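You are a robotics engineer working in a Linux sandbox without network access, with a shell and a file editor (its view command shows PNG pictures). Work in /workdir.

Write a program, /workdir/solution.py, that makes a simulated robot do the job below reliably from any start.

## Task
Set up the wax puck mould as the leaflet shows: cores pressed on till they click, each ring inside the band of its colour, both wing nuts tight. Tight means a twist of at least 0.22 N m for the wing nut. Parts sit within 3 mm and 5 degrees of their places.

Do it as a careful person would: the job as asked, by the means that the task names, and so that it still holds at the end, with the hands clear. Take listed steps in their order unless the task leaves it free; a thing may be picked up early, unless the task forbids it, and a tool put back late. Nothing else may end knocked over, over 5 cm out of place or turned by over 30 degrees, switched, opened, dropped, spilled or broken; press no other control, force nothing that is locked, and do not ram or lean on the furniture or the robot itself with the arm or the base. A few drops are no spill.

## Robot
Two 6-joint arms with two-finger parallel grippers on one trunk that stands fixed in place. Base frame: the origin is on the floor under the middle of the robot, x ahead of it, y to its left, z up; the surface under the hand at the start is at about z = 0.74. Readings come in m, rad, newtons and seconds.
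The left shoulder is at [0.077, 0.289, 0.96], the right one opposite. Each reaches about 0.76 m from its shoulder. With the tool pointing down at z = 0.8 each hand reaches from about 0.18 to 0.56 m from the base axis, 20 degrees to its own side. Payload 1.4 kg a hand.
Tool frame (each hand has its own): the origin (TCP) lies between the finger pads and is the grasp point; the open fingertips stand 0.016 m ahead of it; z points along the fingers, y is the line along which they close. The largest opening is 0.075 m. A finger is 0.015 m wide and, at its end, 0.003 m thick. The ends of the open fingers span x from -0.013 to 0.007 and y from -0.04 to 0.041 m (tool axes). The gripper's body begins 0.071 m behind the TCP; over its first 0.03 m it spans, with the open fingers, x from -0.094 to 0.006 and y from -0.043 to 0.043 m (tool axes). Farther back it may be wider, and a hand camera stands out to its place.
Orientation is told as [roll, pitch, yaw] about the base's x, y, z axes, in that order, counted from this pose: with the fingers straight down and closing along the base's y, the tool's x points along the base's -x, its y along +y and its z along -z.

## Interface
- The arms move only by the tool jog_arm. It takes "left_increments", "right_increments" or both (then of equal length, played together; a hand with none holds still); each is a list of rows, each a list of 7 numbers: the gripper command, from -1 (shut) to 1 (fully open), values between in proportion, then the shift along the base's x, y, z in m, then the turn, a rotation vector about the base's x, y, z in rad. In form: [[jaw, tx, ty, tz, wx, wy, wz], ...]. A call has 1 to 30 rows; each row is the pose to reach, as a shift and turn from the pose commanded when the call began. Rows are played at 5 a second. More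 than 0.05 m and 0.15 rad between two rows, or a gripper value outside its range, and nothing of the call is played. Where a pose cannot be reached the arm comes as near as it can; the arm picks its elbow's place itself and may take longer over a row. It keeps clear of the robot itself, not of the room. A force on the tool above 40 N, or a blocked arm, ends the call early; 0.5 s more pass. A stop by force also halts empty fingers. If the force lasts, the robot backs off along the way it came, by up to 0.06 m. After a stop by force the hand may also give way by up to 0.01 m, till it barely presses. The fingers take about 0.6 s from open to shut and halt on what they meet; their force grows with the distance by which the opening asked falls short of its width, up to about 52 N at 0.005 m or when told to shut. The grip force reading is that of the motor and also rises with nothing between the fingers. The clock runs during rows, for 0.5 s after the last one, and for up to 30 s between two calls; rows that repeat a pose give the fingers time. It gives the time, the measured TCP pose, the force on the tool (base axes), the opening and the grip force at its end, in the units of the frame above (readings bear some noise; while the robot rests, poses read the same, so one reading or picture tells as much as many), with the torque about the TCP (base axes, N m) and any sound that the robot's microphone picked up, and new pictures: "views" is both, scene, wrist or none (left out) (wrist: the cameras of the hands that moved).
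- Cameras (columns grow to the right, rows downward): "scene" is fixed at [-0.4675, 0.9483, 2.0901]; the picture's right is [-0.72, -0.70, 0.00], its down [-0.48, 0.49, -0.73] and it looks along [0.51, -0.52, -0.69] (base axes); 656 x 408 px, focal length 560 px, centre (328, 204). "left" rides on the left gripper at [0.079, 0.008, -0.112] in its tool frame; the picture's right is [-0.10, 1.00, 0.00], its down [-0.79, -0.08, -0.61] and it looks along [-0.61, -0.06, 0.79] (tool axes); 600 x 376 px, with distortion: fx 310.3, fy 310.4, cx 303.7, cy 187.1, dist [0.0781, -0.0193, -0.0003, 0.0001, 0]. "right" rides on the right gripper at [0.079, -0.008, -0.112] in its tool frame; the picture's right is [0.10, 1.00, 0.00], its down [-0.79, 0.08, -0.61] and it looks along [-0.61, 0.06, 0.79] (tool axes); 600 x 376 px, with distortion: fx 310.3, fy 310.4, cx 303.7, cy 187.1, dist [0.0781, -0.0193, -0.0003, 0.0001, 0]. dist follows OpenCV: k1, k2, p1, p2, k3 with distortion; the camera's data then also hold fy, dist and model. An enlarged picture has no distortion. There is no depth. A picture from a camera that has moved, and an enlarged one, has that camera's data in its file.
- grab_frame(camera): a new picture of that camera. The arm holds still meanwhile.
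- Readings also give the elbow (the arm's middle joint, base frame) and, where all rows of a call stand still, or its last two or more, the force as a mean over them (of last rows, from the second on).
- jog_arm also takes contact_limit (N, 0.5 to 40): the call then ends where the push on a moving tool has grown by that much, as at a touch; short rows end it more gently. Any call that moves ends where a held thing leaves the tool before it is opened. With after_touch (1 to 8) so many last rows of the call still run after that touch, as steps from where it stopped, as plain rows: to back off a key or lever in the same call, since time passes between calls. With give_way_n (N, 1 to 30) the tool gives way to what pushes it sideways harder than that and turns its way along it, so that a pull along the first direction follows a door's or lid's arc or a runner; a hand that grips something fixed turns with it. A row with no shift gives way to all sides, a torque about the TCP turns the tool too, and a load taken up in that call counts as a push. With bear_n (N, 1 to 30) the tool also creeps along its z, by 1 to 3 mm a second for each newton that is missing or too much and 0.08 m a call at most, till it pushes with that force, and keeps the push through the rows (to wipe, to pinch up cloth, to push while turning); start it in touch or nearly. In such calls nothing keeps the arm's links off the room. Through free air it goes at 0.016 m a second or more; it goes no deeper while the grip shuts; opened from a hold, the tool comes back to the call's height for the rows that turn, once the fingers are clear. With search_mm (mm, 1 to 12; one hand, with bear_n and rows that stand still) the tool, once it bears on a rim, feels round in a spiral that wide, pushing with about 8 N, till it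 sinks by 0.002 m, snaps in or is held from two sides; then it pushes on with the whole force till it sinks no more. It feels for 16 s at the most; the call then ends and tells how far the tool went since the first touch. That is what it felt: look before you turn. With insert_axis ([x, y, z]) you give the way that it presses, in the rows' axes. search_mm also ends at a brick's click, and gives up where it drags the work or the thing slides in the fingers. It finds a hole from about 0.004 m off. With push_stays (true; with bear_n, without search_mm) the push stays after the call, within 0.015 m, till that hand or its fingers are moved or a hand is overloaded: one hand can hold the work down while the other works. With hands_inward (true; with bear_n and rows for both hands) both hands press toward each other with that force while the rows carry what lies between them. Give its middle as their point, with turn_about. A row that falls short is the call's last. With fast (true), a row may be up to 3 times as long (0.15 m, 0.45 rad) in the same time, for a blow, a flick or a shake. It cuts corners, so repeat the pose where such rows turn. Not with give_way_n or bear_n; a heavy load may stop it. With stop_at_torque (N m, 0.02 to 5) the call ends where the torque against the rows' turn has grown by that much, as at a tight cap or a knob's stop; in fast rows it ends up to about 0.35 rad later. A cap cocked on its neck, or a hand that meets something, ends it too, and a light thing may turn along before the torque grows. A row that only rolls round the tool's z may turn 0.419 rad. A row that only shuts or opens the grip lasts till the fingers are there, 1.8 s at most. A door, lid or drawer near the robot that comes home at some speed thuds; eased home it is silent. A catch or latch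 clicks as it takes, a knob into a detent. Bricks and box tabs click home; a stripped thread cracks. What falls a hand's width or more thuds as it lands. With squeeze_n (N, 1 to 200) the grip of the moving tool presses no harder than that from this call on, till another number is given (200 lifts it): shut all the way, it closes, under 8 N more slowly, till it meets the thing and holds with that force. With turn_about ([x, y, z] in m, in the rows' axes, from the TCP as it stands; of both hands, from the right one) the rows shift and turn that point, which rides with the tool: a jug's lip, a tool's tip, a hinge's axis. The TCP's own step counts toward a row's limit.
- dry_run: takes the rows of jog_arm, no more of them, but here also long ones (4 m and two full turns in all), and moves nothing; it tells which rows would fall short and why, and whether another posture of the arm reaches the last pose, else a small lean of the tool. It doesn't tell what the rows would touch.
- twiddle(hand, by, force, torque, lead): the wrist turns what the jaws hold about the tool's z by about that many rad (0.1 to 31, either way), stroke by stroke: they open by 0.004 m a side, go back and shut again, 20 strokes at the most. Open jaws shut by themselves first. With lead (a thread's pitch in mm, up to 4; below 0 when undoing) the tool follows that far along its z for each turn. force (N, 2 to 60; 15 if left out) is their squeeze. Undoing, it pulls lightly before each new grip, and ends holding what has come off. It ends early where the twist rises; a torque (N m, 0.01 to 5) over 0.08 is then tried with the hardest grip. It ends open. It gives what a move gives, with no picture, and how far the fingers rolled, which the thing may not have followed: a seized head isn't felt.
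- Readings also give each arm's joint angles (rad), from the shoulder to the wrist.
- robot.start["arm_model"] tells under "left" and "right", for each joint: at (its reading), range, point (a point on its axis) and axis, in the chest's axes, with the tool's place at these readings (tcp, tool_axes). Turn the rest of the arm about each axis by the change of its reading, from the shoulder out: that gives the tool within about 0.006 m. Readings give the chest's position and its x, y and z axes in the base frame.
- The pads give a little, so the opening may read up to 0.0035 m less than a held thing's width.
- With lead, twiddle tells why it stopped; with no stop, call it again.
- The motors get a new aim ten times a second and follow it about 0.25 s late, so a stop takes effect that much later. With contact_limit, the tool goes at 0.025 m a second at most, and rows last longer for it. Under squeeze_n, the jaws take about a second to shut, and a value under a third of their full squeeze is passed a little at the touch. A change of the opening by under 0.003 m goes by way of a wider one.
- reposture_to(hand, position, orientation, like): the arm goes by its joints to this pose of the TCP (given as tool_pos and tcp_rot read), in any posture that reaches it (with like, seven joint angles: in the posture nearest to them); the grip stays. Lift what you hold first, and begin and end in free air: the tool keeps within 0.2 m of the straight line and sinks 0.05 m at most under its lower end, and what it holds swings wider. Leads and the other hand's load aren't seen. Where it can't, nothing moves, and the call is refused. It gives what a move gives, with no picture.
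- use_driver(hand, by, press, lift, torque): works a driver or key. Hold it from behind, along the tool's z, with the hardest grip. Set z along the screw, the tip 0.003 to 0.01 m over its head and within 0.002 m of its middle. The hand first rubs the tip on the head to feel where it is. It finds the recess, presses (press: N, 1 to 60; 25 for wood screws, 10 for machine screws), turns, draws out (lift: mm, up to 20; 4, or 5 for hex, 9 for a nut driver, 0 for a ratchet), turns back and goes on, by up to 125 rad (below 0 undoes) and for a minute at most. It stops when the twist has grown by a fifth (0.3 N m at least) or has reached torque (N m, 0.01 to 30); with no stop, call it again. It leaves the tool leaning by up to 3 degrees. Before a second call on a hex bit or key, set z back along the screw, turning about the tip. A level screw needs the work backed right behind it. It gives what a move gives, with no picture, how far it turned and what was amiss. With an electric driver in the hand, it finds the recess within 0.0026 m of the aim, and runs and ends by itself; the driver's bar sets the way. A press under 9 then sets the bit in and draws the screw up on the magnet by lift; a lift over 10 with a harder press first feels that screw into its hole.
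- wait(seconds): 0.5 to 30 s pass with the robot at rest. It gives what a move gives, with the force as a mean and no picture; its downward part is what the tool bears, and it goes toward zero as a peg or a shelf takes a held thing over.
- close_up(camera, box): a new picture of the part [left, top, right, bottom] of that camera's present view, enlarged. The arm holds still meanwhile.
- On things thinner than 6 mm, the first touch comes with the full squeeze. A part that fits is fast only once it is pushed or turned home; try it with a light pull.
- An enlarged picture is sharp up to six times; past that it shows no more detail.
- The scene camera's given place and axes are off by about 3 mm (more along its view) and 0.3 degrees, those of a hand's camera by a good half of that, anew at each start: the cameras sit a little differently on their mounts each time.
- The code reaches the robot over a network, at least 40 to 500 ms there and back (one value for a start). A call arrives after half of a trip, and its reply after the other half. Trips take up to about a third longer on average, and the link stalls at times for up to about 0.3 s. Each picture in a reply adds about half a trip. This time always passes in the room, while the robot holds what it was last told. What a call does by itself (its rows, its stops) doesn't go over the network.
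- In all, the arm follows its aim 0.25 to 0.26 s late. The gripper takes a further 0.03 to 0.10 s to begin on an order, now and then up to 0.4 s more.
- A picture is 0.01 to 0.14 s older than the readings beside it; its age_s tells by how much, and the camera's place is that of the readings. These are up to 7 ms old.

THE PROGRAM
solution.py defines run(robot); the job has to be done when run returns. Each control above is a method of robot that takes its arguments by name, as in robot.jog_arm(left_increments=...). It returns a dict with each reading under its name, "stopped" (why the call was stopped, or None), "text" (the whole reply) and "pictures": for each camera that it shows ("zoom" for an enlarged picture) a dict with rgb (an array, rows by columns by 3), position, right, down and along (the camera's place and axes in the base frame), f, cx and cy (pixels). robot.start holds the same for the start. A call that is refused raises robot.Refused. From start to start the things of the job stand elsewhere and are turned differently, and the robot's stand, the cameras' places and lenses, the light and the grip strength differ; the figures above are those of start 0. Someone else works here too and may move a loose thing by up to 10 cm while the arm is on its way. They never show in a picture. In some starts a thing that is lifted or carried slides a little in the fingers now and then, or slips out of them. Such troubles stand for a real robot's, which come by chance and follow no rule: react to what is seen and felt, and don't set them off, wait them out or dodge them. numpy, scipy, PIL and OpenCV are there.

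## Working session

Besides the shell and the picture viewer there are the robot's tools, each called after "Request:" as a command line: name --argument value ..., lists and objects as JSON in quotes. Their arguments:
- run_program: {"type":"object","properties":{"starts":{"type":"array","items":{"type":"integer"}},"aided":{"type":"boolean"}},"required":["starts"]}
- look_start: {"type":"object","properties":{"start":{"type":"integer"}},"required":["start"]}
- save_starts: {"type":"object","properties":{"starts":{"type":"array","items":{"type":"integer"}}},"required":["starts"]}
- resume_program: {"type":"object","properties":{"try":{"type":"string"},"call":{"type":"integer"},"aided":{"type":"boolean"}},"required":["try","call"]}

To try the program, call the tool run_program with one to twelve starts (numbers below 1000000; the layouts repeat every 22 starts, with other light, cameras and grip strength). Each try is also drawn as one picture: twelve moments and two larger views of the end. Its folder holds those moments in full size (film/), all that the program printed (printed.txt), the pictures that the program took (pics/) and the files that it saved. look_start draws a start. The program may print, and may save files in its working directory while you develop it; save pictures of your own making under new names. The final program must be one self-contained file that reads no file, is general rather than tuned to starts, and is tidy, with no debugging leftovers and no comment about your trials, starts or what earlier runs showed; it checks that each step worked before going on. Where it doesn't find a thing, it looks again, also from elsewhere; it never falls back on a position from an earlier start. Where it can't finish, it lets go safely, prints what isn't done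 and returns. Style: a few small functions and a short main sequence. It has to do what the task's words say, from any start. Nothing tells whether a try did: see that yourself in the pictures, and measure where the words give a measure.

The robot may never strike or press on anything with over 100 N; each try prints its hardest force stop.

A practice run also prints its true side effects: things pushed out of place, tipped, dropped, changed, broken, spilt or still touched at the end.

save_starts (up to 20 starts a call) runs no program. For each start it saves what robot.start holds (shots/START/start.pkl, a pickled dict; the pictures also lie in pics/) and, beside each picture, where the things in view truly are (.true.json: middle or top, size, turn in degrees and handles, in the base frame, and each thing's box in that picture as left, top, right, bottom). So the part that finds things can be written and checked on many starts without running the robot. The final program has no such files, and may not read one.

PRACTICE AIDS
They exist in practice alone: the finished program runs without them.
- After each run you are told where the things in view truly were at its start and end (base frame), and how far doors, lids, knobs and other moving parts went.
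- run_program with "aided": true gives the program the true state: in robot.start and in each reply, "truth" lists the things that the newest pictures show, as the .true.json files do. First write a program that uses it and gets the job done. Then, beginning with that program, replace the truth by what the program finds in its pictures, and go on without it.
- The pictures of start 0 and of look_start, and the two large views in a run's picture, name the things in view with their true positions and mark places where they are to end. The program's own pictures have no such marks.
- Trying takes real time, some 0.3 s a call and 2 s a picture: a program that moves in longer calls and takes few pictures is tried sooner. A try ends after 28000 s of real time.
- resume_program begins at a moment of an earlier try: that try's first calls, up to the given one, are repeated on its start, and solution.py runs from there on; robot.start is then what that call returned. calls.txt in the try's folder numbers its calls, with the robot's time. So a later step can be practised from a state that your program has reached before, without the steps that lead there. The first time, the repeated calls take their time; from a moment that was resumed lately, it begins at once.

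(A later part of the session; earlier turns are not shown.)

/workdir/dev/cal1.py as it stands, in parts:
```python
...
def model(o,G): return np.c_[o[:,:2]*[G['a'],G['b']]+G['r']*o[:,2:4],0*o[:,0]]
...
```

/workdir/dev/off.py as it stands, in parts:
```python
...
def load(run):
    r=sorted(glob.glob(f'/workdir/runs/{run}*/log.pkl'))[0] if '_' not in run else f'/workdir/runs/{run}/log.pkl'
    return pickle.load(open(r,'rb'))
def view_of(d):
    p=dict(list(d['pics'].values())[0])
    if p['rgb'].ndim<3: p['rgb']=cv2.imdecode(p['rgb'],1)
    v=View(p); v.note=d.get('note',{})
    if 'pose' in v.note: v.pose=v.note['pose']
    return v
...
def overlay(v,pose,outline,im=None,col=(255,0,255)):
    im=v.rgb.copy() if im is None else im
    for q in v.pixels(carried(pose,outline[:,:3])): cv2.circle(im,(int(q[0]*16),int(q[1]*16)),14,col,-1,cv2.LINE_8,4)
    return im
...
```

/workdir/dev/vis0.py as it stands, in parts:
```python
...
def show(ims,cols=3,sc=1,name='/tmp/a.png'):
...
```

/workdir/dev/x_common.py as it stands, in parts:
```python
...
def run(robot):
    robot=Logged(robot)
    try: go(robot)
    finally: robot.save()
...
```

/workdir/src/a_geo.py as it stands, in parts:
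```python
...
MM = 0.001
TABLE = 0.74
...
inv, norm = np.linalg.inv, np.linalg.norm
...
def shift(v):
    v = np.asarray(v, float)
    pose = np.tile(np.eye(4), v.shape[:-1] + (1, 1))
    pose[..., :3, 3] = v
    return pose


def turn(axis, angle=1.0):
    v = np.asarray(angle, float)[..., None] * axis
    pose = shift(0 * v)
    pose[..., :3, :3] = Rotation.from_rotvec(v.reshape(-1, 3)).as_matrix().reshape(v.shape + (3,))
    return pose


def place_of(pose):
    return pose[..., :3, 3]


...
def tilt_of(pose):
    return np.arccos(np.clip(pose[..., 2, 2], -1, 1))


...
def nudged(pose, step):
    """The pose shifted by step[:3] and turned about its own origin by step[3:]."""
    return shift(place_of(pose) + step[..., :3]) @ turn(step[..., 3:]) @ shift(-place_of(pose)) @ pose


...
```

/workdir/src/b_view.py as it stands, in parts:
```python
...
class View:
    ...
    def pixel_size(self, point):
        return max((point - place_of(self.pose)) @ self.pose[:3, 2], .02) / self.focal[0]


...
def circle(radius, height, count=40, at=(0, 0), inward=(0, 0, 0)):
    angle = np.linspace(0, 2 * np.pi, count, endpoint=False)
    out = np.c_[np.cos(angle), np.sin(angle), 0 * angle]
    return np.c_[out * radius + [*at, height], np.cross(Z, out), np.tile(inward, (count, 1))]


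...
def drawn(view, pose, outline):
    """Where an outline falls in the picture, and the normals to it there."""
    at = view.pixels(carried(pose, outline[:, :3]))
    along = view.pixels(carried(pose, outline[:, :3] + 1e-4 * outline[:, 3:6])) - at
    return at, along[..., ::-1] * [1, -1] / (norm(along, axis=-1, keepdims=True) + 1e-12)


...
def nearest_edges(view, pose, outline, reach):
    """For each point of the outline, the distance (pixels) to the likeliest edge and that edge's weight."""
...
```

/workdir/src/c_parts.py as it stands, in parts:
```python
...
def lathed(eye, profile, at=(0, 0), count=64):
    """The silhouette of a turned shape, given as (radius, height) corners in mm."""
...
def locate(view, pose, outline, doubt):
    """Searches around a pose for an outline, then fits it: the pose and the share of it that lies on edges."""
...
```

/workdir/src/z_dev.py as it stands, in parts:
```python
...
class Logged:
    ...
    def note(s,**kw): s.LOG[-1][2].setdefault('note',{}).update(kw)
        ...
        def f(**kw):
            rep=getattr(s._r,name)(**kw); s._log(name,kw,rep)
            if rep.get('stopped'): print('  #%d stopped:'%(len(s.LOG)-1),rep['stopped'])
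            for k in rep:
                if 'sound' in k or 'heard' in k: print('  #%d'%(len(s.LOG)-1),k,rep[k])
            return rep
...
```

```bash
cd /workdir && cat src/c_base.py src/c_parts.py src/d_arm.py src/z_dev.py dev/mk.sh
```

```text
# ---------------------------------------------------------------- the mould base; its origin is the middle of its top

BASE_TOP = TABLE + .014
BANDS = {(.041, .04): "orange", (-.041, -.04): "orange", (.041, -.04): "teal", (-.041, .04): "teal"}
TINTS = {"orange": np.array([1, -.1, -.9]), "teal": np.array([-1, .5, .5])}
STUDS = [(.098, 0), (-.098, 0)]
BAND_EDGES = np.vstack([circle(radius, .0002, 48, at, sign * TINTS[colour])
                        for at, colour in BANDS.items() for radius, sign in ((.02845, -1), (.03293, 1))])


def find_bands(view, pose, reach):
    """The base's pose, from its coloured bands, when it lies within reach of the given pose."""
    step = 2 * MM
    poses = shift(grid(spread(reach, step), spread(reach, step), [0])) @ pose
    blur = max(step / view.pixel_size(place_of(pose)) / 2, 1)
    pose = poses[edge_scores(view, poses, BAND_EDGES[::3], blur).argmax()]
    return fit_pose(view, pose, BAND_EDGES, [.02] * 3 + [.05] * 3, 8 * MM)


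# ---------------------------------------------------------------- the parts; each has its origin in the middle of its foot

DARKER = -np.ones(3)


def lathed(eye, profile, at=(0, 0), count=64):
    """The silhouette of a turned shape, given as (radius, height) corners in mm."""
    profile, eye = np.array(profile) * MM, eye - [*at, 0]
    around, edges = circle(1, 0, count)[:, :3] @ eye, []
    fronts = [(around - r0) * (z1 - z0) > (eye[2] - z0) * (r1 - r0) for (r0, z0), (r1, z1) in zip(profile, profile[1:])]
    for corner, before, after in zip(profile[1:], fronts, fronts[1:]):
        edges.append(circle(*corner, count, at)[before != after])
    for (r0, z0), (r1, z1) in zip(profile, profile[1:]):
        if z0 - z1 > 3 * MM:
            half = np.arccos(np.clip((r0 + (r1 - r0) * (eye[2] - z0) / (z1 - z0)) / norm(eye[:2]), -1, 1))
            for out in turn(Z, np.arctan2(eye[1], eye[0]) + np.array([-half, half]))[:, :3, 0]:
                edges.append(line(r0 * out + [*at, z0], r1 * out + [*at, z1], int((z0 - z1) / .0017)))
    return np.vstack(edges)


def disc_edges(eye):
    return np.vstack([circle(.01794, .009, inward=DARKER), circle(.01549, .009, inward=-DARKER),
                      lathed(eye, [(0, 9), (22.7, 9), (23.7, 8), (23.7, 1), (22.7, 0), (0, 0)])])


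def core_edges(eye):
    return lathed(eye, [(0, 40), (6, 40), (6.5, 39.3), (7.5, 10), (7.5, .5), (7, 0), (0, 0)])


def ring_edges(eye):
    return lathed(eye, [(24.2, 9), (24.2, 30.2), (25, 31), (27.2, 31), (28, 30.2), (28, .8), (27.2, 0), (0, 0)])


def plate_edges(eye):
    corners = np.array([[.112, .07, .005], [-.112, .07, .005], [-.112, -.07, .005], [.112, -.07, .005]])
    return np.vstack([line(corners[k - 1], corners[k], 24, -DARKER) for k in range(4)]
                     + [lathed(eye, [(30, .3), (17.37, .3), (17.37, 5), (30, 5)], at, 40) for at in BANDS])


def washer_edges(eye):
    return lathed(eye, [(4.45, 0), (4.45, 5), (11, 5), (11, 0), (0, 0)])


def nut_edges(eye):
    wings = [line(np.array([.0085, side * .0017, .013]) * [end, 1, 1], [end * .015, side * .0017, .0192], 8)
             for end in (1, -1) for side in (1, -1)]
    hub = lathed(eye, [(4.3, 6), (4.3, 11.5), (4.8, 12), (7.5, 12), (8, 11.5), (8, .5), (7.5, 0), (0, 0)])
    return np.vstack(wings + [hub[abs(hub[:, 1]) > .002]])


def stud_edges(eye):
    """The top of a stud, with the origin in the middle of its end."""
    return np.vstack([circle(.00296, 0), lathed(eye, [(2.96, 0), (3.9, -1), (3.9, -11)], count=40)])


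class Kind:
    """A sort of part: its size, how it looks, and where and how hard the fingertips hold it."""

    def __init__(self, name, radius, height, edges, width, tip_height, squeeze, foot=TABLE):
        self.name, self.radius, self.height, self.edges = name, radius, height, edges
        self.width, self.tip_height, self.squeeze, self.foot = width, tip_height, squeeze, foot

    def outline(self, view, pose):
        return self.edges(place_of(inv(pose) @ view.pose))

    def grasp(self, yaw, lean):
        """The tool's pose in the part's frame, with the fingertips' lowest corner just behind its axis."""
        behind = np.clip(1.5 * MM / np.tan(np.maximum(lean, .01)), 2 * MM, 7.5 * MM)
        rise = self.tip_height - .015 * np.sin(np.minimum(lean, 0))
        corner = np.stack([-behind, 0 * behind, rise], -1)
        return turn(Z, yaw) @ shift(corner) @ hand_frame(0, lean) @ shift([-.0075, 0, -.016])


DISC = Kind("disc", .0235, .009, disc_edges, .047, .0015, 40, TABLE + .018)
CORE = Kind("core", .0075, .04, core_edges, .0145, .014, 40)
RING = Kind("ring", .028, .031, ring_edges, .056, .011, 30)
PLATE = Kind("plate", .13, .033, plate_edges, .024, .011, 200)
WASHER = Kind("washer", .011, .005, washer_edges, .022, .0005, 30)
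NUT = Kind("wing nut", .019, .02, nut_edges, .016, .003, 40)


def finger_edges():
    """The silhouette of the open fingers in their own hand's camera (tool frame)."""
    chains = ([(-51.3, 39.5, -38), (-30.8, 38.5, -12), (-11.8, 37.5, 9)], [(7, 37.6, 17.9), (7, 38.6, 17.9)],
              [(7, 39.9, 9), (7, 43.4, -12), (7, 48.9, -26), (7, 59.1, -50)])
    return np.vstack([line(*(np.array(ends) * [MM, side * MM, MM]), 10, -side * DARKER)
                      for side in (1, -1) for chain in chains for ends in zip(chain, chain[1:])])


def locate(view, pose, outline, doubt):
    """Searches around a pose for an outline, then fits it: the pose and the share of it that lies on edges."""
    size = view.pixel_size(place_of(pose))
    step = max(max(doubt[:3]) / 6, 1.5 * size)
    depth = 2 / norm(view.pose[:3, 2] / doubt[:3])
    sight = place_of(pose) - place_of(view.pose)
    cell = grid(spread(2.5 * max(doubt[:3]), step), spread(2.5 * max(doubt[:3]), step), [-depth, 0, depth])
    plane = np.array([X, Y]) if doubt[2] < doubt[0] else view.pose[:3, :2].T
    steps = cell @ np.vstack([plane, sight / norm(sight)])
    scores = edge_scores(view, shift(steps) @ pose, outline[::2], max(step / size / 1.5, 1))
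    best = (scores - .004 * ((steps / doubt[:3]) ** 2).sum(1)).argmax()
    return fit_pose(view, shift(steps[best]) @ pose, outline, doubt, max(1.5 * step, .6 * MM), pose)[:2]



# ---------------------------------------------------------------- one arm

class Arm:
    """Moves one arm to true poses, by a model of how its readings are off."""

    def __init__(self, robot, name):
        self.robot, self.name, self.side = robot, name, 1 if name == "left" else -1
        self.reply, self.lash = robot.start, np.zeros(6)
        self.error = np.zeros(len(ERROR_SIZES))
        self.joints = joints_for(self.side, self.reading())[0]
        self.whole = View(robot.start["pictures"][name])
        self.mount = inv(self.reading()) @ self.whole.pose
        self.mounts_read = [self.mount]
        self.opening, self.aim = .075, None

    def read(self, what):
        return np.array(self.reply[f"{self.name}_{what}"])

    def reading(self):
        spin = Rotation.from_euler("xyz", self.read("tcp_rot")).as_rotvec()
        return shift(self.read("tool_pos")) @ turn(spin) @ DOWN

    @property
    def pose(self):
        return true_tool_pose(self.side, self.joints + self.lash, self.error)

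    def joints_to(self, pose):
        aim = pose
        for _ in range(4):
            joints, slack = joints_for(self.side, aim)
            aim = pose @ inv(true_tool_pose(self.side, joints, self.error)) @ tool_pose(self.side, joints)
        return joints, slack

    def play(self, path, touching=False, **options):
        """Plays rows of joint angles. Out of touch, the next call makes up for what these fell short."""
        jaw = float(np.clip(self.opening / .0375 - 1, -1, 1))
        for k in range(0, len(path), 30):
            start = tool_pose(self.side, self.joints if self.aim is None else self.aim)
            rows = step_between(start, tool_pose(self.side, path[k:k + 30])).tolist()
            self.reply = self.robot.jog_arm(**{f"{self.name}_increments": [[jaw, *row] for row in rows]}, **options)
            before, self.joints = self.joints, joints_for(self.side, self.reading())[0]
            self.lash = np.clip(self.lash + before - self.joints, -BACKLASH, BACKLASH)
            self.aim = None if self.reply["stopped"] else path[k:k + 30][-1]
            if self.aim is None:
                break
        if not touching:
            self.aim = None

    def way(self, stations, pace):
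        """Rows from the present aim through these joint angles."""
        rows = [self.joints if self.aim is None else self.aim]
        for end in stations:
            path = tool_pose(self.side, np.linspace(rows[-1], end, 11))
            steps = step_between(path[:-1], path[1:]) * 10
            count = int(max(norm(steps[:, :3], axis=1).max() / pace, norm(steps[:, 3:], axis=1).max() / .13)) + 1
            rows += list(np.linspace(rows[-1], end, count + 1)[1:])
        return np.array(rows[1:])

    def station(self, pose):
        end = self.joints_to(pose)[0]
        return end - np.clip(self.lash + 3 * (self.joints + self.lash - end), -BACKLASH, BACKLASH)

    def go(self, *poses, pace=.03, **options):
        self.play(self.way([self.station(pose) for pose in poses], pace), **options)

    def settle(self, pose, tolerance=.7 * MM, pace=.02, tries=4):
        for _ in range(tries):
            miss = step_between(self.pose, pose)
            if norm(miss[:2]) < tolerance and abs(miss[2]) < 3 * tolerance and norm(miss[3:]) < .02:
                break
            self.go(pose, pace=pace)

    def strain(self, force, torque=(0, 0, 0), at=np.eye(4)):
        """How far each soft joint's aim must lie beyond it for a point on the tool to push so."""
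        poses = tool_pose(self.side, self.joints + 1e-5 * np.eye(7, 6)) @ at
        return step_between(poses[6], poses[:6]) / 1e-5 @ np.r_[force, torque] / STIFFNESS

    def grip(self, opening, squeeze=200):
        self.opening = opening
        self.play(np.array([self.joints if self.aim is None else self.aim] * 2), True, squeeze_n=squeeze)
        return float(self.read("finger_gap"))

    def look(self, point=None, radius=None):
        """A picture from the hand's camera, enlarged around a point if one is given; it also sharpens the reading."""
        if point is None:
            view = View(self.robot.grab_frame(camera=self.name)["pictures"][self.name])
        else:
            self.whole.pose = self.pose @ self.mount
            view = enlarged(self.robot, self.name, self.whole, point, radius)
        self.mounts_read.append(inv(self.reading()) @ view.pose)
        first = self.mounts_read[0]
        usual = nudged(first, np.median(step_between(first, np.array(self.mounts_read)), 0))
        self.joints = joints_for(self.side, view.pose @ inv(usual))[0]
        view.pose = self.pose @ self.mount
        return view


def enlarged(robot, camera, whole, point, radius):
    half = np.clip(radius / whole.pixel_size(point) / whole.size[1], 1 / 12, 1 / 2) * whole.size
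    middle = np.clip(whole.pixels(point), half, whole.size - half)
    box = [int(round(v)) for v in (*(middle - half), *(middle + half))]
    return View(robot.close_up(camera=camera, box=box)["pictures"]["zoom"])

# ---- development only
import pickle, time
np.set_printoptions(precision=4,suppress=True,linewidth=200)
class Logged:
    def __init__(s,robot):
        s._r=robot; s.start=robot.start; s.Refused=robot.Refused; s.LOG=[]; s._log('start',{},robot.start); s.truth=robot.start.get('truth')
    def _log(s,name,kw,rep):
        d={k:v for k,v in rep.items() if k!='pictures'}
        if rep.get('pictures'): d['pics']={c:{**p,'rgb':cv2.imencode('.png',p['rgb'],[cv2.IMWRITE_PNG_COMPRESSION,1])[1]} for c,p in rep['pictures'].items()}
        if rep.get('truth'): s.truth=rep['truth']
        s.LOG.append((name,kw,d))
    def note(s,**kw): s.LOG[-1][2].setdefault('note',{}).update(kw)
    def save(s): pickle.dump(s.LOG,open('log.pkl','wb'))
    def __getattr__(s,name):
        def f(**kw):
            rep=getattr(s._r,name)(**kw); s._log(name,kw,rep)
            if rep.get('stopped'): print('  #%d stopped:'%(len(s.LOG)-1),rep['stopped'])
            for k in rep:
                if 'sound' in k or 'heard' in k: print('  #%d'%(len(s.LOG)-1),k,rep[k])
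            return rep
        return f
_look=Arm.look
def _look2(self,*a,**k):
    v=_look(self,*a,**k); self.robot.note(pose=v.pose.copy(),tool=self.pose,arm=self.name,joints=self.joints,error=self.error.copy(),args=a); return v
Arm.look=_look2
cd /workdir; cat src/[a-y]_*.py src/z_dev.py dev/x_common.py dev/$1.py > solution.py
```

```bash
cd /workdir && cat dev/x_common.py dev/e12.py dev/off.py dev/ba.py
```

```text
def reachable(arm,pose,margin=.008):
    j,slack=arm.joints_to(pose)
    return (slack>margin)&(j[...,3]<-.08)&(abs(j[...,5])<2.0)&(abs(j[...,4])<1.45)&(j[...,2]<1.4)
def azimuth(arm,p): d=p-shoulder(arm.side); return np.arctan2(d[1],d[0])
def park(arm): arm.go(shift([.25,.5*arm.side,.96])@hand_frame(.5*arm.side,0),pace=.045)
def truths(robot,n): return [t for t in robot.truth if t['name']==n]
def calibrate(arm,base):
    v=arm.look(); v.pose=arm.mount; F,sh=locate(v,np.eye(4),finger_edges(),np.array([.002]*3+[.002]*3)); arm.mount=inv(F)@arm.mount; print('fingers',sh,step_between(np.eye(4),F)*1000)
    obs=[]; c=place_of(base); az=azimuth(arm,c)
    for yaw,lean,d in[(-1.2,0,.22),(-.6,.4,.33),(0,-.15,.3),(0,.55,.22),(.6,.1,.2),(1.2,.3,.3)]:
        for k in range(20):
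            R=hand_frame(az+yaw*.95**k,lean+.03*k); T=shift(c)@R@shift(-np.array([.079,0,-.112])-d*np.array([-.36,0,.933]))
            T[2,3]=max(T[2,3],.85)
            if reachable(arm,T): break
        arm.go(T,pace=.04); v=arm.look(); P,share,info=find_bands(v,base,.03)
        if share>.3: obs.append((arm.joints+arm.lash,inv(v.pose)@P,np.linalg.cholesky(inv(inv(info)+np.diag(np.square([.0005]*3+[.001]*3))))))
        J,S,W=map(np.array,zip(*obs))
        def res(u): return np.r_[(step_between(base,true_tool_pose(arm.side,J,u*ERROR_SIZES)@arm.mount@S)[:,None]@W).ravel(),u]
        r=least_squares(res,arm.error/ERROR_SIZES); arm.error=r.x*ERROR_SIZES
        print('cal',round(share,2),step_between(base,P)*1000,round(r.cost,1))
    print(arm.error*1000)

def run(robot):
    robot=Logged(robot)
    try: go(robot)
    finally: robot.save()
def up(h): return shift([0,0,h])
def st(arm,tag,T=None):
    print('  #%d %s'%(len(arm.robot.LOG)-1,tag),'' if T is None else (step_between(T,arm.pose)*1000).round(1),'F',arm.read('wrist_force'),'M',arm.read('torque'),'gap',arm.read('finger_gap'),arm.read('grip_force'))
def travel(arm,T,z=.865):
    a=arm.pose; arm.go(up(max(z-a[2,3],0))@a,up(max(z-T[2,3],0))@T,T,pace=.035)
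def see(arm,kind,P,doubt):
    T=arm.pose
    v=arm.look(place_of(P)+Z*kind.height/2,max(kind.radius,kind.height/2)*1.15+3*doubt[0])
    Q,s=locate(v,P,kind.outline(v,P),np.array(doubt)); arm.robot.note(kind=kind.name,fit=Q,guess=P,doubt=doubt)
    print('  see',kind.name,round(s,2),(step_between(P,Q)*1000).round(1)); return Q
def inhand(arm,kind,held):
    Q=see(arm,kind,arm.pose@held,[.001,.001,.001,.03,.03,.03]); return inv(arm.pose)@Q
def pick(arm,kind,P,yaw,lean):
    arm.opening=min(kind.width+.014,.075)
    G=lambda P:shift(place_of(P))@kind.grasp(yaw,lean)
    travel(arm,up(kind.height-kind.tip_height+.02)@G(P))
    P=see(arm,kind,P,[.004,.004,.002,.005,.005,.1])
    arm.settle(up(kind.height-kind.tip_height+.004)@G(P),.001); arm.settle(G(P),.0007,.01); st(arm,'at grasp',G(P))
    P=see(arm,kind,P,[.001,.001,.001,.005,.005,.03]); arm.settle(G(P),.0007,.01)
    held=inv(arm.pose)@P; held[1,3]=0
    arm.grip(0,kind.squeeze); st(arm,'closed',G(P))
    arm.go(up(.03)@G(P),pace=.01); st(arm,'lifted',up(.03)@G(P))
    return inhand(arm,kind,held)
def rebase(arm,base):
    v=arm.look(); Q,s,I=fit_pose(v,base,BAND_EDGES,[.002]*3+[.005]*3,.004); print('  base',round(s,2),(step_between(base,Q)*1000).round(1)); return Q
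def hover(arm,kind,held,base,seat,entry):
    travel(arm,up(entry+.035)@base@seat@inv(held))
    arm.go(up(entry+.016)@base@seat@inv(held),pace=.01)
    base=rebase(arm,base); held=inhand(arm,kind,held)
    T=base@seat@inv(held); st(arm,'hover',T)
    arm.go(up(entry+.006)@T,pace=.005); st(arm,'hover',T)
    return base@seat,held
def peck(arm,S,held,entry,force=2.5,tries=8):
    one=arm.strain(-Z,at=held); aim=up(entry)@S@inv(held)
    for k in range(tries):
        j=arm.station(aim)
        arm.play(arm.way(([j-1.5*one] if k else [])+[j,j+force*one],.004),True); arm.look()
        e=step_between(up(entry)@S,arm.pose@held); print('  peck',k,(e*1000).round(1),arm.read('wrist_force'))
        if e[2]<-.0025: return True
        aim=shift(-e[:3]*[1,1,0])@aim
def press(arm,S,held,force,pace=.006):
    one=arm.strain(-Z,at=held); j=arm.station(S@inv(held))
    arm.play(arm.way([j+min(force,1)*one,j+force*one],pace),True); st(arm,'press %g'%force,S@inv(held))
def seat_for(arm,base,at,z,held,dyaw=0):
    p=place_of(base@shift([*at,0])); return shift([*at,z])@turn(Z,azimuth(arm,p)+dyaw-yaw_of(base)-yaw_of(inv(held)))
def restore(robot):
    le,re,lm,rm,base,start=pickle.load(open('/workdir/dev/cal.pkl','rb'))
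    now=robot.start; robot.start=start
    L,R=Arm(robot,'left'),Arm(robot,'right')
    L.error,R.error,L.mount,R.mount=le,re,lm,rm
    L.reply=R.reply=robot.wait(seconds=.5)
    for a in L,R: a.joints=joints_for(a.side,a.reading())[0]
    return L,R,base,start['truth']
def orbit(arm,base,point,radius,specs,extra=()):
    az=azimuth(arm,point)
    for yaw,lean,d in specs:
        for k in range(20):
            R=hand_frame(az+yaw*.95**k,lean+.03*k); T=shift(point)@R@shift(-np.array([.079,0,-.112])-d*np.array([-.36,0,.933]))
            T[2,3]=max(T[2,3],.85)
            if reachable(arm,T): break
        arm.opening=.075; arm.go(T,pace=.04); arm.robot.wait(seconds=.5); arm.look(); arm.robot.note(orbit=1); arm.look(point,radius)
        for p,r in extra: arm.look(p,r)
def least_lean(arm,kind,ps,lo=.1):
    for lean in np.arange(lo,.8,.05):
        if all(reachable(arm,shift(p)@kind.grasp(azimuth(arm,p),lean),.025) for p in ps): return lean
def extra(arm): print('    ',[l for l in arm.reply['text'].split('\n') if not l.startswith(('left','right','chest','clock'))])
def hover2(arm,kind,held,plate,at,z,dyaw,entry):
    S=plate@seat_for(arm,plate,at,z,held,dyaw)
    travel(arm,up(entry+.035)@S@inv(held))
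    arm.go(up(entry+.018)@S@inv(held),pace=.01)
    v=arm.look(); Q,s,I=fit_pose(v,plate,PLATE.outline(v,plate),[.002]*3+[.005]*3,.004); print('  plate',round(s,2),(step_between(plate,Q)*1000).round(1))
    top=Q@shift([*at,.022]); v=arm.look(place_of(top),.012)
    top2,s=locate(v,top,stud_edges(place_of(inv(top)@v.pose)),np.array([.001,.001,.0002,.001,.001,.001])); print('  stud',s,(step_between(top,top2)*1000).round(1))
    held=inhand(arm,kind,held)
    S=shift(place_of(top2)-place_of(top))@Q@inv(plate)@S
    T=S@inv(held); st(arm,'hover',T)
    arm.go(up(entry+.006)@T,pace=.005); st(arm,'hover',T)
    return S,held
def pickw(arm,kind,P,yaw,lean):
    arm.opening=min(kind.width+.014,.075)
    G=lambda P:shift(place_of(P))@kind.grasp(yaw,lean)
    travel(arm,up(.03)@G(P))
    P=see(arm,kind,P,[.004,.004,.002,.005,.005,.1])
    arm.go(up(.012)@G(P),pace=.01); arm.settle(up(.003)@G(P),.001,.005)
    P=see(arm,kind,P,[.001,.001,.001,.005,.005,.03])
    j=arm.station(G(P)); arm.play(arm.way([j,j+1.5*arm.strain(-Z)],.004),True); st(arm,'touch',G(P))
    P=see(arm,kind,P,[.001,.001,.001,.005,.005,.03]); st(arm,'touch',G(P))
    held=inv(arm.pose)@P; held[1,3]=0
    arm.grip(0,kind.squeeze); st(arm,'closed',G(P))
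    arm.go(G(P),up(.03)@G(P),pace=.01); st(arm,'lifted',up(.03)@G(P))
    return inhand(arm,kind,held)
def go(robot):
    L,R,base,T0=restore(robot)
    plate=base@shift([.0012,-.0011,.031]); at=(.098,0)
    P=shift([.278,-.258,TABLE])
    orbit(R,base,place_of(P),.016,[(0,-.4,.19),(1.3,.2,.19),(-1.3,.4,.19)])
    held=pickw(R,WASHER,P,azimuth(R,place_of(P)),0)
    S,held=hover2(R,WASHER,held,plate,at,.005,0,.017)
    if peck(R,S,held,.017,tries=15): press(R,S,held,1.5)
    R.grip(.034); R.go(up(.05)@S@inv(held),pace=.01)
    orbit(R,base,place_of(S)+.007*Z,.02,[(0,-.4,.2),(0,.5,.2),(1.3,.2,.2),(-1.3,.2,.2)])
    print('WASHER DONE',len(robot.LOG)-1)
    P=shift([.408,-.342,TABLE])@turn(Z,np.radians(84))
    held=pick(R,NUT,P,np.radians(84),0)
    S,held=hover2(R,NUT,held,plate,at,.022,1.8,0)
    print('HOVER',len(robot.LOG)-1); pickle.dump((S,held),open('/workdir/dev/nut.pkl','wb'))
    peck(R,S,held,0,tries=4)
    for a in np.arange(.3,3.7,.3):
        S2=S@turn(Z,-a); R.play(R.way([R.station(S2@inv(held))+3*R.strain(-Z,at=held)],.01),True); R.look(); st(R,'turn %.1f'%a,S2@inv(held)); extra(R)
    inhand(R,NUT,held)
    R.play(R.way([R.station(S2@inv(held))-3*R.strain(-Z,at=held)],.01),True); st(R,'pull',S2@inv(held))
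# offline helpers: from off import *
import glob,sys
for _f in sorted(glob.glob('/workdir/src/[a-y]_*.py')): exec(compile(open(_f).read(),_f,'exec'))
import pickle,time
from vis0 import show
np.set_printoptions(precision=2,suppress=True,linewidth=200)
def load(run):
    r=sorted(glob.glob(f'/workdir/runs/{run}*/log.pkl'))[0] if '_' not in run else f'/workdir/runs/{run}/log.pkl'
    return pickle.load(open(r,'rb'))
def view_of(d):
    p=dict(list(d['pics'].values())[0])
    if p['rgb'].ndim<3: p['rgb']=cv2.imdecode(p['rgb'],1)
    v=View(p); v.note=d.get('note',{})
    if 'pose' in v.note: v.pose=v.note['pose']
    return v
def rect(v,T,w,h,res):
    g=grid(-np.arange(-h/2,h/2,res),np.arange(-w/2,w/2,res),[0])[:,[1,0,2]]
    return sample(v.rgb,v.pixels(carried(T,g)),0).reshape(len(np.arange(-h/2,h/2,res)),-1,3).copy()
def overlay(v,pose,outline,im=None,col=(255,0,255)):
    im=v.rgb.copy() if im is None else im
    for q in v.pixels(carried(pose,outline[:,:3])): cv2.circle(im,(int(q[0]*16),int(q[1]*16)),14,col,-1,cv2.LINE_8,4)
    return im
def rd(d,n='left'):
    spin = Rotation.from_euler("xyz", d[n+"_tcp_rot"]).as_rotvec()
    return shift(d[n+"_tool_pos"]) @ turn(spin) @ DOWN
def raw(d):
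    p=dict(list(d['pics'].values())[0])
    if p['rgb'].ndim<3: p['rgb']=cv2.imdecode(p['rgb'],1)
    return View(p)
KINDS_={k.name:k for k in (DISC,CORE,RING,PLATE,WASHER,NUT)}
def pics(L,ks,cols=3,sc=1,dots=True):
    ims=[]
    for k in ks:
        if 'pics' not in L[k][2]: continue
        v=view_of(L[k][2]); im=v.rgb
        if dots and 'fit' in v.note: im=overlay(v,v.note['fit'],v.note['outline'] if 'outline' in v.note else KINDS_[v.note['kind']].outline(v,v.note['fit']))
        im=im.astype(np.uint8); cv2.putText(im,str(k),(3,14),0,.5,(255,255,0)); ims.append(im)
    show(ims,cols,sc)
from off import *
def ba(groups,poses,model,par,reach=(1.,.6,.4,.3),prior=2.):
    """groups: list of lists of views sharing a camera pose; model(par(mm), eye)->outline"""
    names=list(par); x=np.array([par[n] for n in names],float); x0=x.copy(); poses=list(poses)
    mk=lambda x:type('P',(),{n:v*MM for n,v in zip(names,x)})
    for r in reach:
        meas=[]
        for g,(vs,P) in enumerate(zip(groups,poses)):
            for v in vs:
                eye=place_of(inv(P)@v.pose); o,m=model(mk(x),eye)
                off,w=nearest_edges(v,P,o[m],max(r*MM/v.pixel_size(place_of(P)),1.5)); at,n=drawn(v,P,o[m])
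                meas.append((g,v,eye,m,at+off[:,None]*n,n,np.sqrt(w)))
        def res(u):
            p=mk(u[:len(x)]); out=[(u[:len(x)]-x0)/prior]
            for g,v,eye,m,t,n,w in meas:
                P=nudged(poses[g],u[len(x)+6*g:len(x)+6*g+6]*MM)
                out.append(((v.pixels(carried(P,model(p,eye)[0][m][:,:3]))-t)*n).sum(1)*w)
            return np.concatenate(out)
        s=least_squares(res,np.r_[x,np.zeros(6*len(poses))],loss='cauchy',f_scale=.5,diff_step=None,max_nfev=15)
        poses=[nudged(P,s.x[len(x)+6*g:len(x)+6*g+6]*MM) for g,P in enumerate(poses)]; x=s.x[:len(x)]
    sd=np.sqrt(np.diag(inv(s.jac.T@s.jac)))*.3
    print(', '.join('%s=%.2f(%.2f)'%a for a in zip(names,x,sd)))
    return mk(x),poses
def face(o,eye,sign=1): return o,sign*((eye-o[:,:3])*np.cross(o[:,3:6],Z)).sum(1)>0
def full(o): return o,np.ones(len(o),bool)
def cat(l): return np.vstack([a for a,b in l]),np.concatenate([b for a,b in l])
def mv(o,x,y): return o+np.r_[x,y,[0]*7]
def fl(eye,x,y,lo,hi,n=12): return full(mv(flanks(eye-[x,y,0],lo,hi,n),x,y))
```

```bash
cd /workdir/dev && cat vis0.py | grep -n "def show" -A14; cat > t.py <<'E'
from off import *
L=load('010'); 
ims=[view_of(L[k][2]).rgb.astype(np.uint8) for k in (47,55,59)]
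L=load('017'); 
ims+=[view_of(L[k][2]).rgb.astype(np.uint8) for k in (80,86,90,95,21,24)]
show(ims,3,1)
for k,(n,kw,d) in enumerate(L[:30]): print(k,n,'pics' in d, list(d.get('note',{})))
E
python3 t.py
```

```text
20:def show(ims,cols=3,sc=1,name='/tmp/a.png'):
21-    H=max(i.shape[0] for i in ims);W=max(i.shape[1] for i in ims)
22-    ims=[np.dstack([i]*3) if i.ndim==2 else i for i in ims]
23-    ims=[np.pad(np.clip(i,0,255).astype(np.uint8),((0,H-i.shape[0]),(0,W-i.shape[1]),(0,0))) for i in ims]
24-    cols=min(cols,len(ims))
25-    while len(ims)%cols: ims.append(ims[0]*0)
26-    im=np.vstack([np.hstack(ims[i:i+cols]) for i in range(0,len(ims),cols)])[...,::-1]
27-    cv2.imwrite(name,cv2.resize(im,None,fx=sc,fy=sc,interpolation=cv2.INTER_AREA if sc<1 else cv2.INTER_CUBIC))
0 start True []
1 wait False []
2 jog_arm False []
3 wait False []
4 grab_frame True ['pose', 'tool', 'arm', 'joints', 'error', 'args', 'orbit']
5 close_up True ['pose', 'tool', 'arm', 'joints', 'error', 'args']
6 jog_arm False []
7 wait False []
8 grab_frame True ['pose', 'tool', 'arm', 'joints', 'error', 'args', 'orbit']
9 close_up True ['pose', 'tool', 'arm', 'joints', 'error', 'args']
10 jog_arm False []
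11 wait False []
12 grab_frame True ['pose', 'tool', 'arm', 'joints', 'error', 'args', 'orbit']
13 close_up True ['pose', 'tool', 'arm', 'joints', 'error', 'args']
14 jog_arm False []
15 close_up True ['pose', 'tool', 'arm', 'joints', 'error', 'args', 'kind', 'fit', 'guess', 'doubt']
16 jog_arm False []
17 jog_arm False []
18 jog_arm False []
19 close_up True ['pose', 'tool', 'arm', 'joints', 'error', 'args', 'kind', 'fit', 'guess', 'doubt']
20 jog_arm False []
21 close_up True ['pose', 'tool', 'arm', 'joints', 'error', 'args', 'kind', 'fit', 'guess', 'doubt']
22 jog_arm False []
23 jog_arm False []
24 close_up True ['pose', 'tool', 'arm', 'joints', 'error', 'args', 'kind', 'fit', 'guess', 'doubt']
25 jog_arm False []
26 jog_arm False []
27 grab_frame True ['pose', 'tool', 'arm', 'joints', 'error', 'args']
28 close_up True ['pose', 'tool', 'arm', 'joints', 'error', 'args']
29 close_up True ['pose', 'tool', 'arm', 'joints', 'error', 'args', 'kind', 'fit', 'guess', 'doubt']
```

View /tmp/a.png

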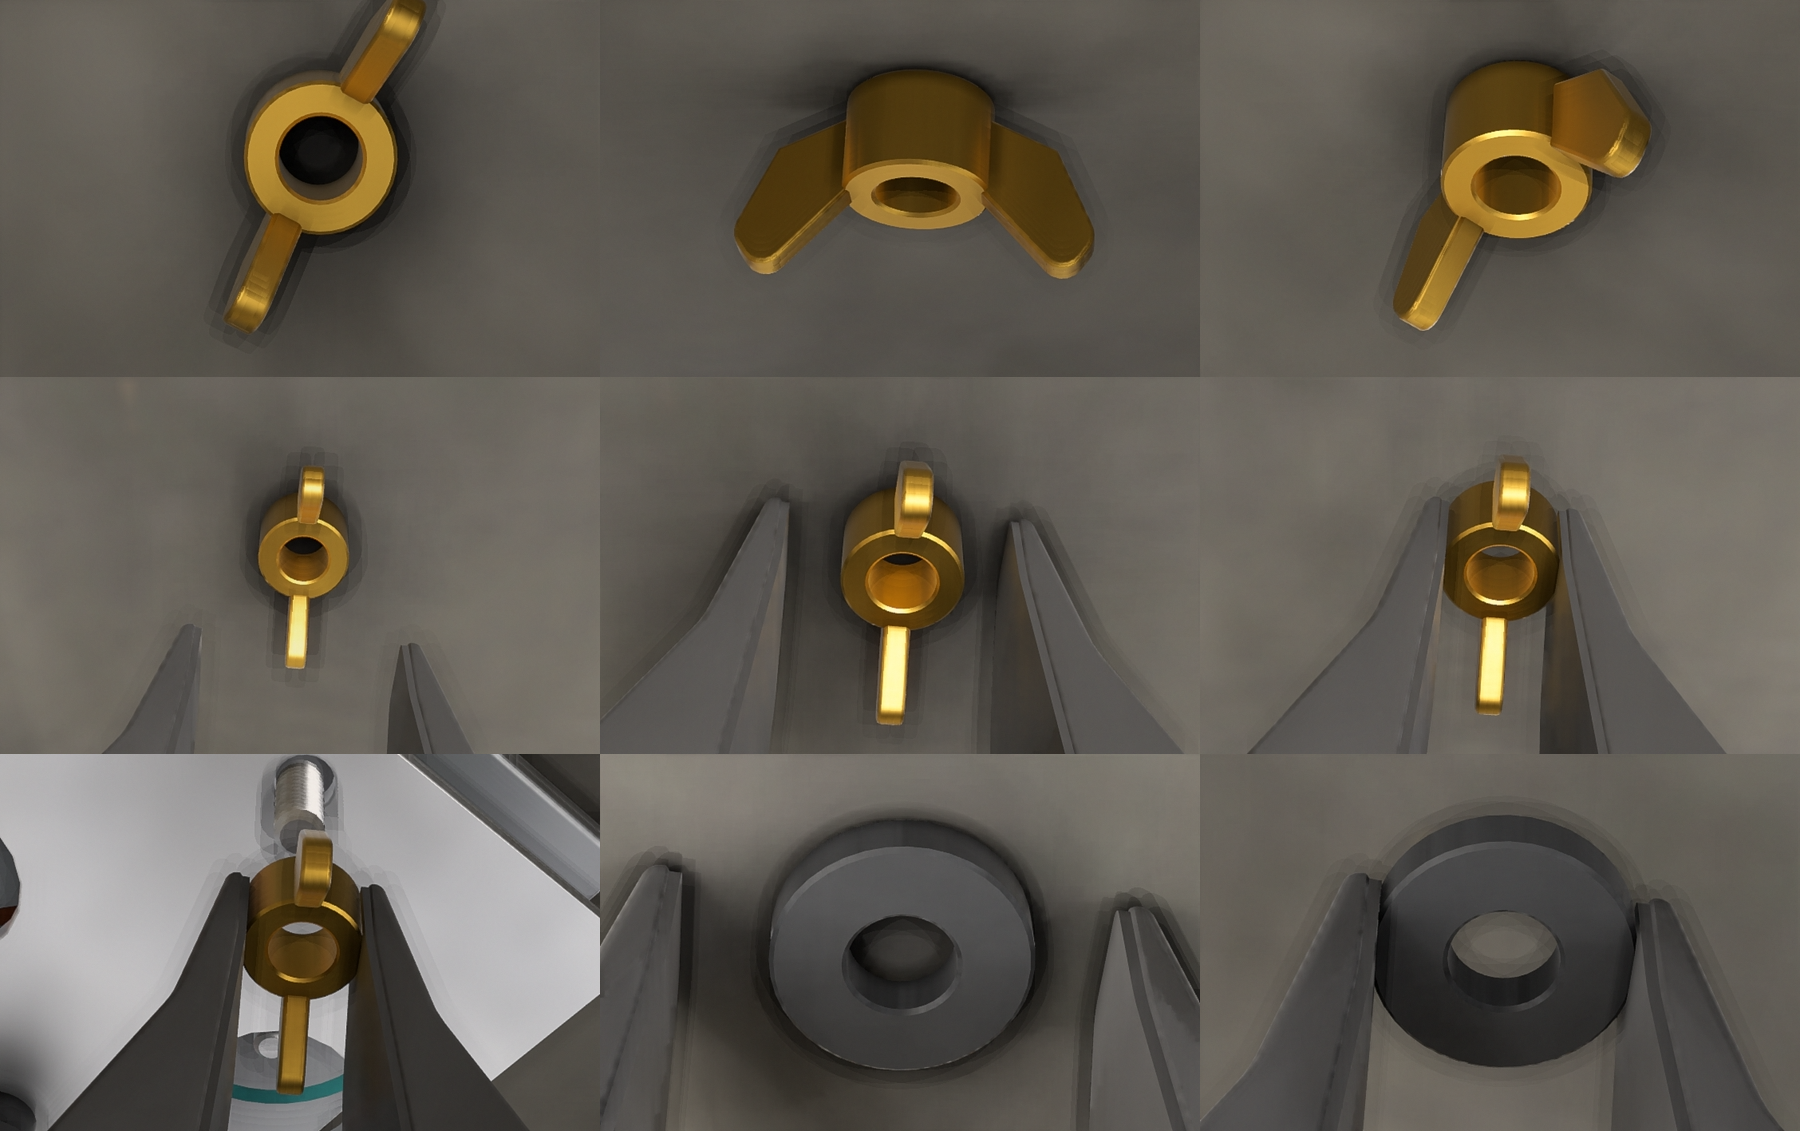

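```bash
cd /workdir/dev && cat > t.py <<'E'
from off import *
def hulls(eye,solids,step=.8*MM):
    side=np.cross(eye,Z+.01*X); side/=norm(side); axes=np.array([side,np.cross(side,eye)/norm(eye)]).T
    flat=lambda p:((p-eye)@axes/((eye-p)@eye)[:,None]*1e3).astype(np.float32)
    rims=[s[cv2.convexHull(flat(s),returnPoints=False)[:,0]] for s in solids]
    out=[]
    for rim in rims:
        loop=np.vstack([rim,rim[:1]]); run=np.r_[0,np.cumsum(norm(np.diff(flat(loop),axis=0),axis=1))]
        at=np.arange(0,run[-1],step/(eye@eye)*1e3); k=np.searchsorted(run,at,'right')-1
        d=np.diff(loop,axis=0)[k]; p=loop[k]+d*((at-run[k])/np.diff(run)[k])[:,None]
        free=[all(cv2.pointPolygonTest(flat(o),tuple(map(float,q)),False)<0 for o in rims if o is not rim) for q in flat(p)]
        out.append(np.c_[p,d/norm(d,axis=1,keepdims=True),0*p][free])
    return np.vstack(out)
def nut(p,eye):
    a=np.linspace(-.6,2.6,14)
    prof=np.vstack([[[6,p.z0],[p.x1,p.z1],[6,p.z2]],np.c_[p.cx+p.r*np.cos(a),p.cz+p.r*np.sin(a)]])
    w=np.array([[x,s*p.t,z] for x,z in prof for s in(1,-1)])*MM
    hub=np.vstack([circle(r*MM,z*MM,48)[:,:3] for r,z in[(8-p.c,0),(8,p.c),(8,p.h-p.c),(8-p.c,p.h)]])
    return np.vstack([hulls(eye,[hub,w,w*[-1,1,1]]),lathed(eye,[(9,0),(p.hr+p.c,0),(p.hr,p.c),(p.hr,p.h-p.c),(p.hr+p.c,p.h),(7,p.h)])[:0]])
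def ba2(views,poses,model,par,reach=(1.5,1.,.6,.4,.3,.3)):
    names=list(par); x=np.array([par[n] for n in names],float); x0=x.copy(); poses=list(poses)
    mk=lambda x:type('P',(),dict(zip(names,x)))
    from scipy.spatial import cKDTree
    for r in reach:
        meas=[]
        for v,P in zip(views,poses):
            eye=place_of(inv(P)@v.pose); o=model(mk(x),eye)
            off,w=nearest_edges(v,P,o,max(r*MM/v.pixel_size(place_of(P)),1.5)); at,n=drawn(v,P,o)
            meas.append((v,eye,at+off[:,None]*n,np.sqrt(w)))
        cache={}
        def res(u):
            key=tuple(u[:len(x)]); out=[(u[:len(x)]-x0)/1.]
            if key not in cache: cache[key]=[model(mk(u[:len(x)]),m[1]) for m in meas]
            for g,(v,eye,t,w) in enumerate(meas):
                P=nudged(poses[g],u[len(x)+6*g:len(x)+6*g+6]*MM)
                at,n=drawn(v,P,cache[key][g]); k=cKDTree(at).query(t)[1]
                out.append(((at[k]-t)*n[k]).sum(1)*w)
            return np.concatenate(out)
        def jac(u):
            r0=res(u); return np.array([(res(u+.01*e)-r0)/.01 for e in np.eye(len(u))]).T.clip(-30,30)
        s=least_squares(res,np.r_[x,np.zeros(6*len(poses))],jac=jac,loss='cauchy',f_scale=.5,max_nfev=8)
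        poses=[nudged(P,s.x[len(x)+6*g:len(x)+6*g+6]*MM) for g,P in enumerate(poses)]; x=s.x[:len(x)]
    sd=np.sqrt(np.diag(inv(s.jac.T@s.jac+1e-6*np.eye(len(s.x)))))*.3
    print(', '.join('%s=%.2f(%.2f)'%a for a in zip(names,x,sd)), np.median(abs(s.fun)))
    return mk(x),poses
if __name__=='__main__':
    L=load('010'); V=[view_of(L[k][2]) for k in (47,55,59)]
    print([v.note.get('args') for v in V])
    L=load('017'); V+=[view_of(L[k][2]) for k in (80,86,90)]
    par=dict(z0=2.3,x1=15,z1=6,z2=11.3,cx=16,cz=17,r=3,t=1.6,c=.5,h=12,hr=4.3)
    p=type('P',(),par); P=[]
    for v in V:
        g=v.note.get('guess')
        if g is None: g=shift([*v.note['args'][0][:2],TABLE])
        best=max((locate(v,g@turn(Z,a),nut(p,place_of(inv(g@turn(Z,a))@v.pose)),np.array([.004,.004,.003,.01,.01,.2])) for a in np.arange(0,3.14,.2)),key=lambda r:r[1]); print(best[1]); P.append(best[0])
    p,P=ba2(V,P,nut,par)
    for v,Q in zip(V,P): print(place_of(Q)*1000,np.degrees(tilt_of(Q)),place_of(inv(v.note['tool'])@Q)*1000)
    show([overlay(v,Q,nut(p,place_of(inv(Q)@v.pose))) for v,Q in zip(V,P)])
E
cp t.py ba2.py; time python3 t.py
```

```text
[(array([ 0.3 , -0.12,  0.75]), 0.02), (array([ 0.3 , -0.12,  0.75]), 0.02), (array([ 0.3 , -0.12,  0.75]), 0.02)]
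0.6031746031746031
0.5460992907801419
0.7049180327868853
0.8135593220338984
0.7542372881355932
0.4789915966386555
z0=1.66(0.11), x1=14.96(0.03), z1=6.23(0.09), z2=9.78(0.10), cx=15.85(0.03), cz=16.05(0.07), r=3.19(0.02), t=1.55(0.01), c=0.45(0.09), h=11.14(0.18), hr=4.30(0.30) 0.29246540328060483
[ 294.04 -116.51  736.68] 2.5681388680277366 [-13.72   1.98  76.43]
[ 296.26 -115.18  739.43] 0.11884117713013301 [-6.91  1.79 71.31]
[ 296.2  -116.12  739.59] 0.4531961131954447 [-5.68  1.5  72.35]
[ 406.83 -344.8   739.51] 1.2356079900785735 [ 0.91  0.95 59.6 ]
[ 406.44 -345.39  741.01] 0.09164631262741886 [ 0.5   0.83 16.03]
[ 398.82 -344.08  766.75] 3.2350364354923817 [-0.87  0.7  18.16]
real	0m17.072s
user	0m19.849s
sys	0m0.619s
```

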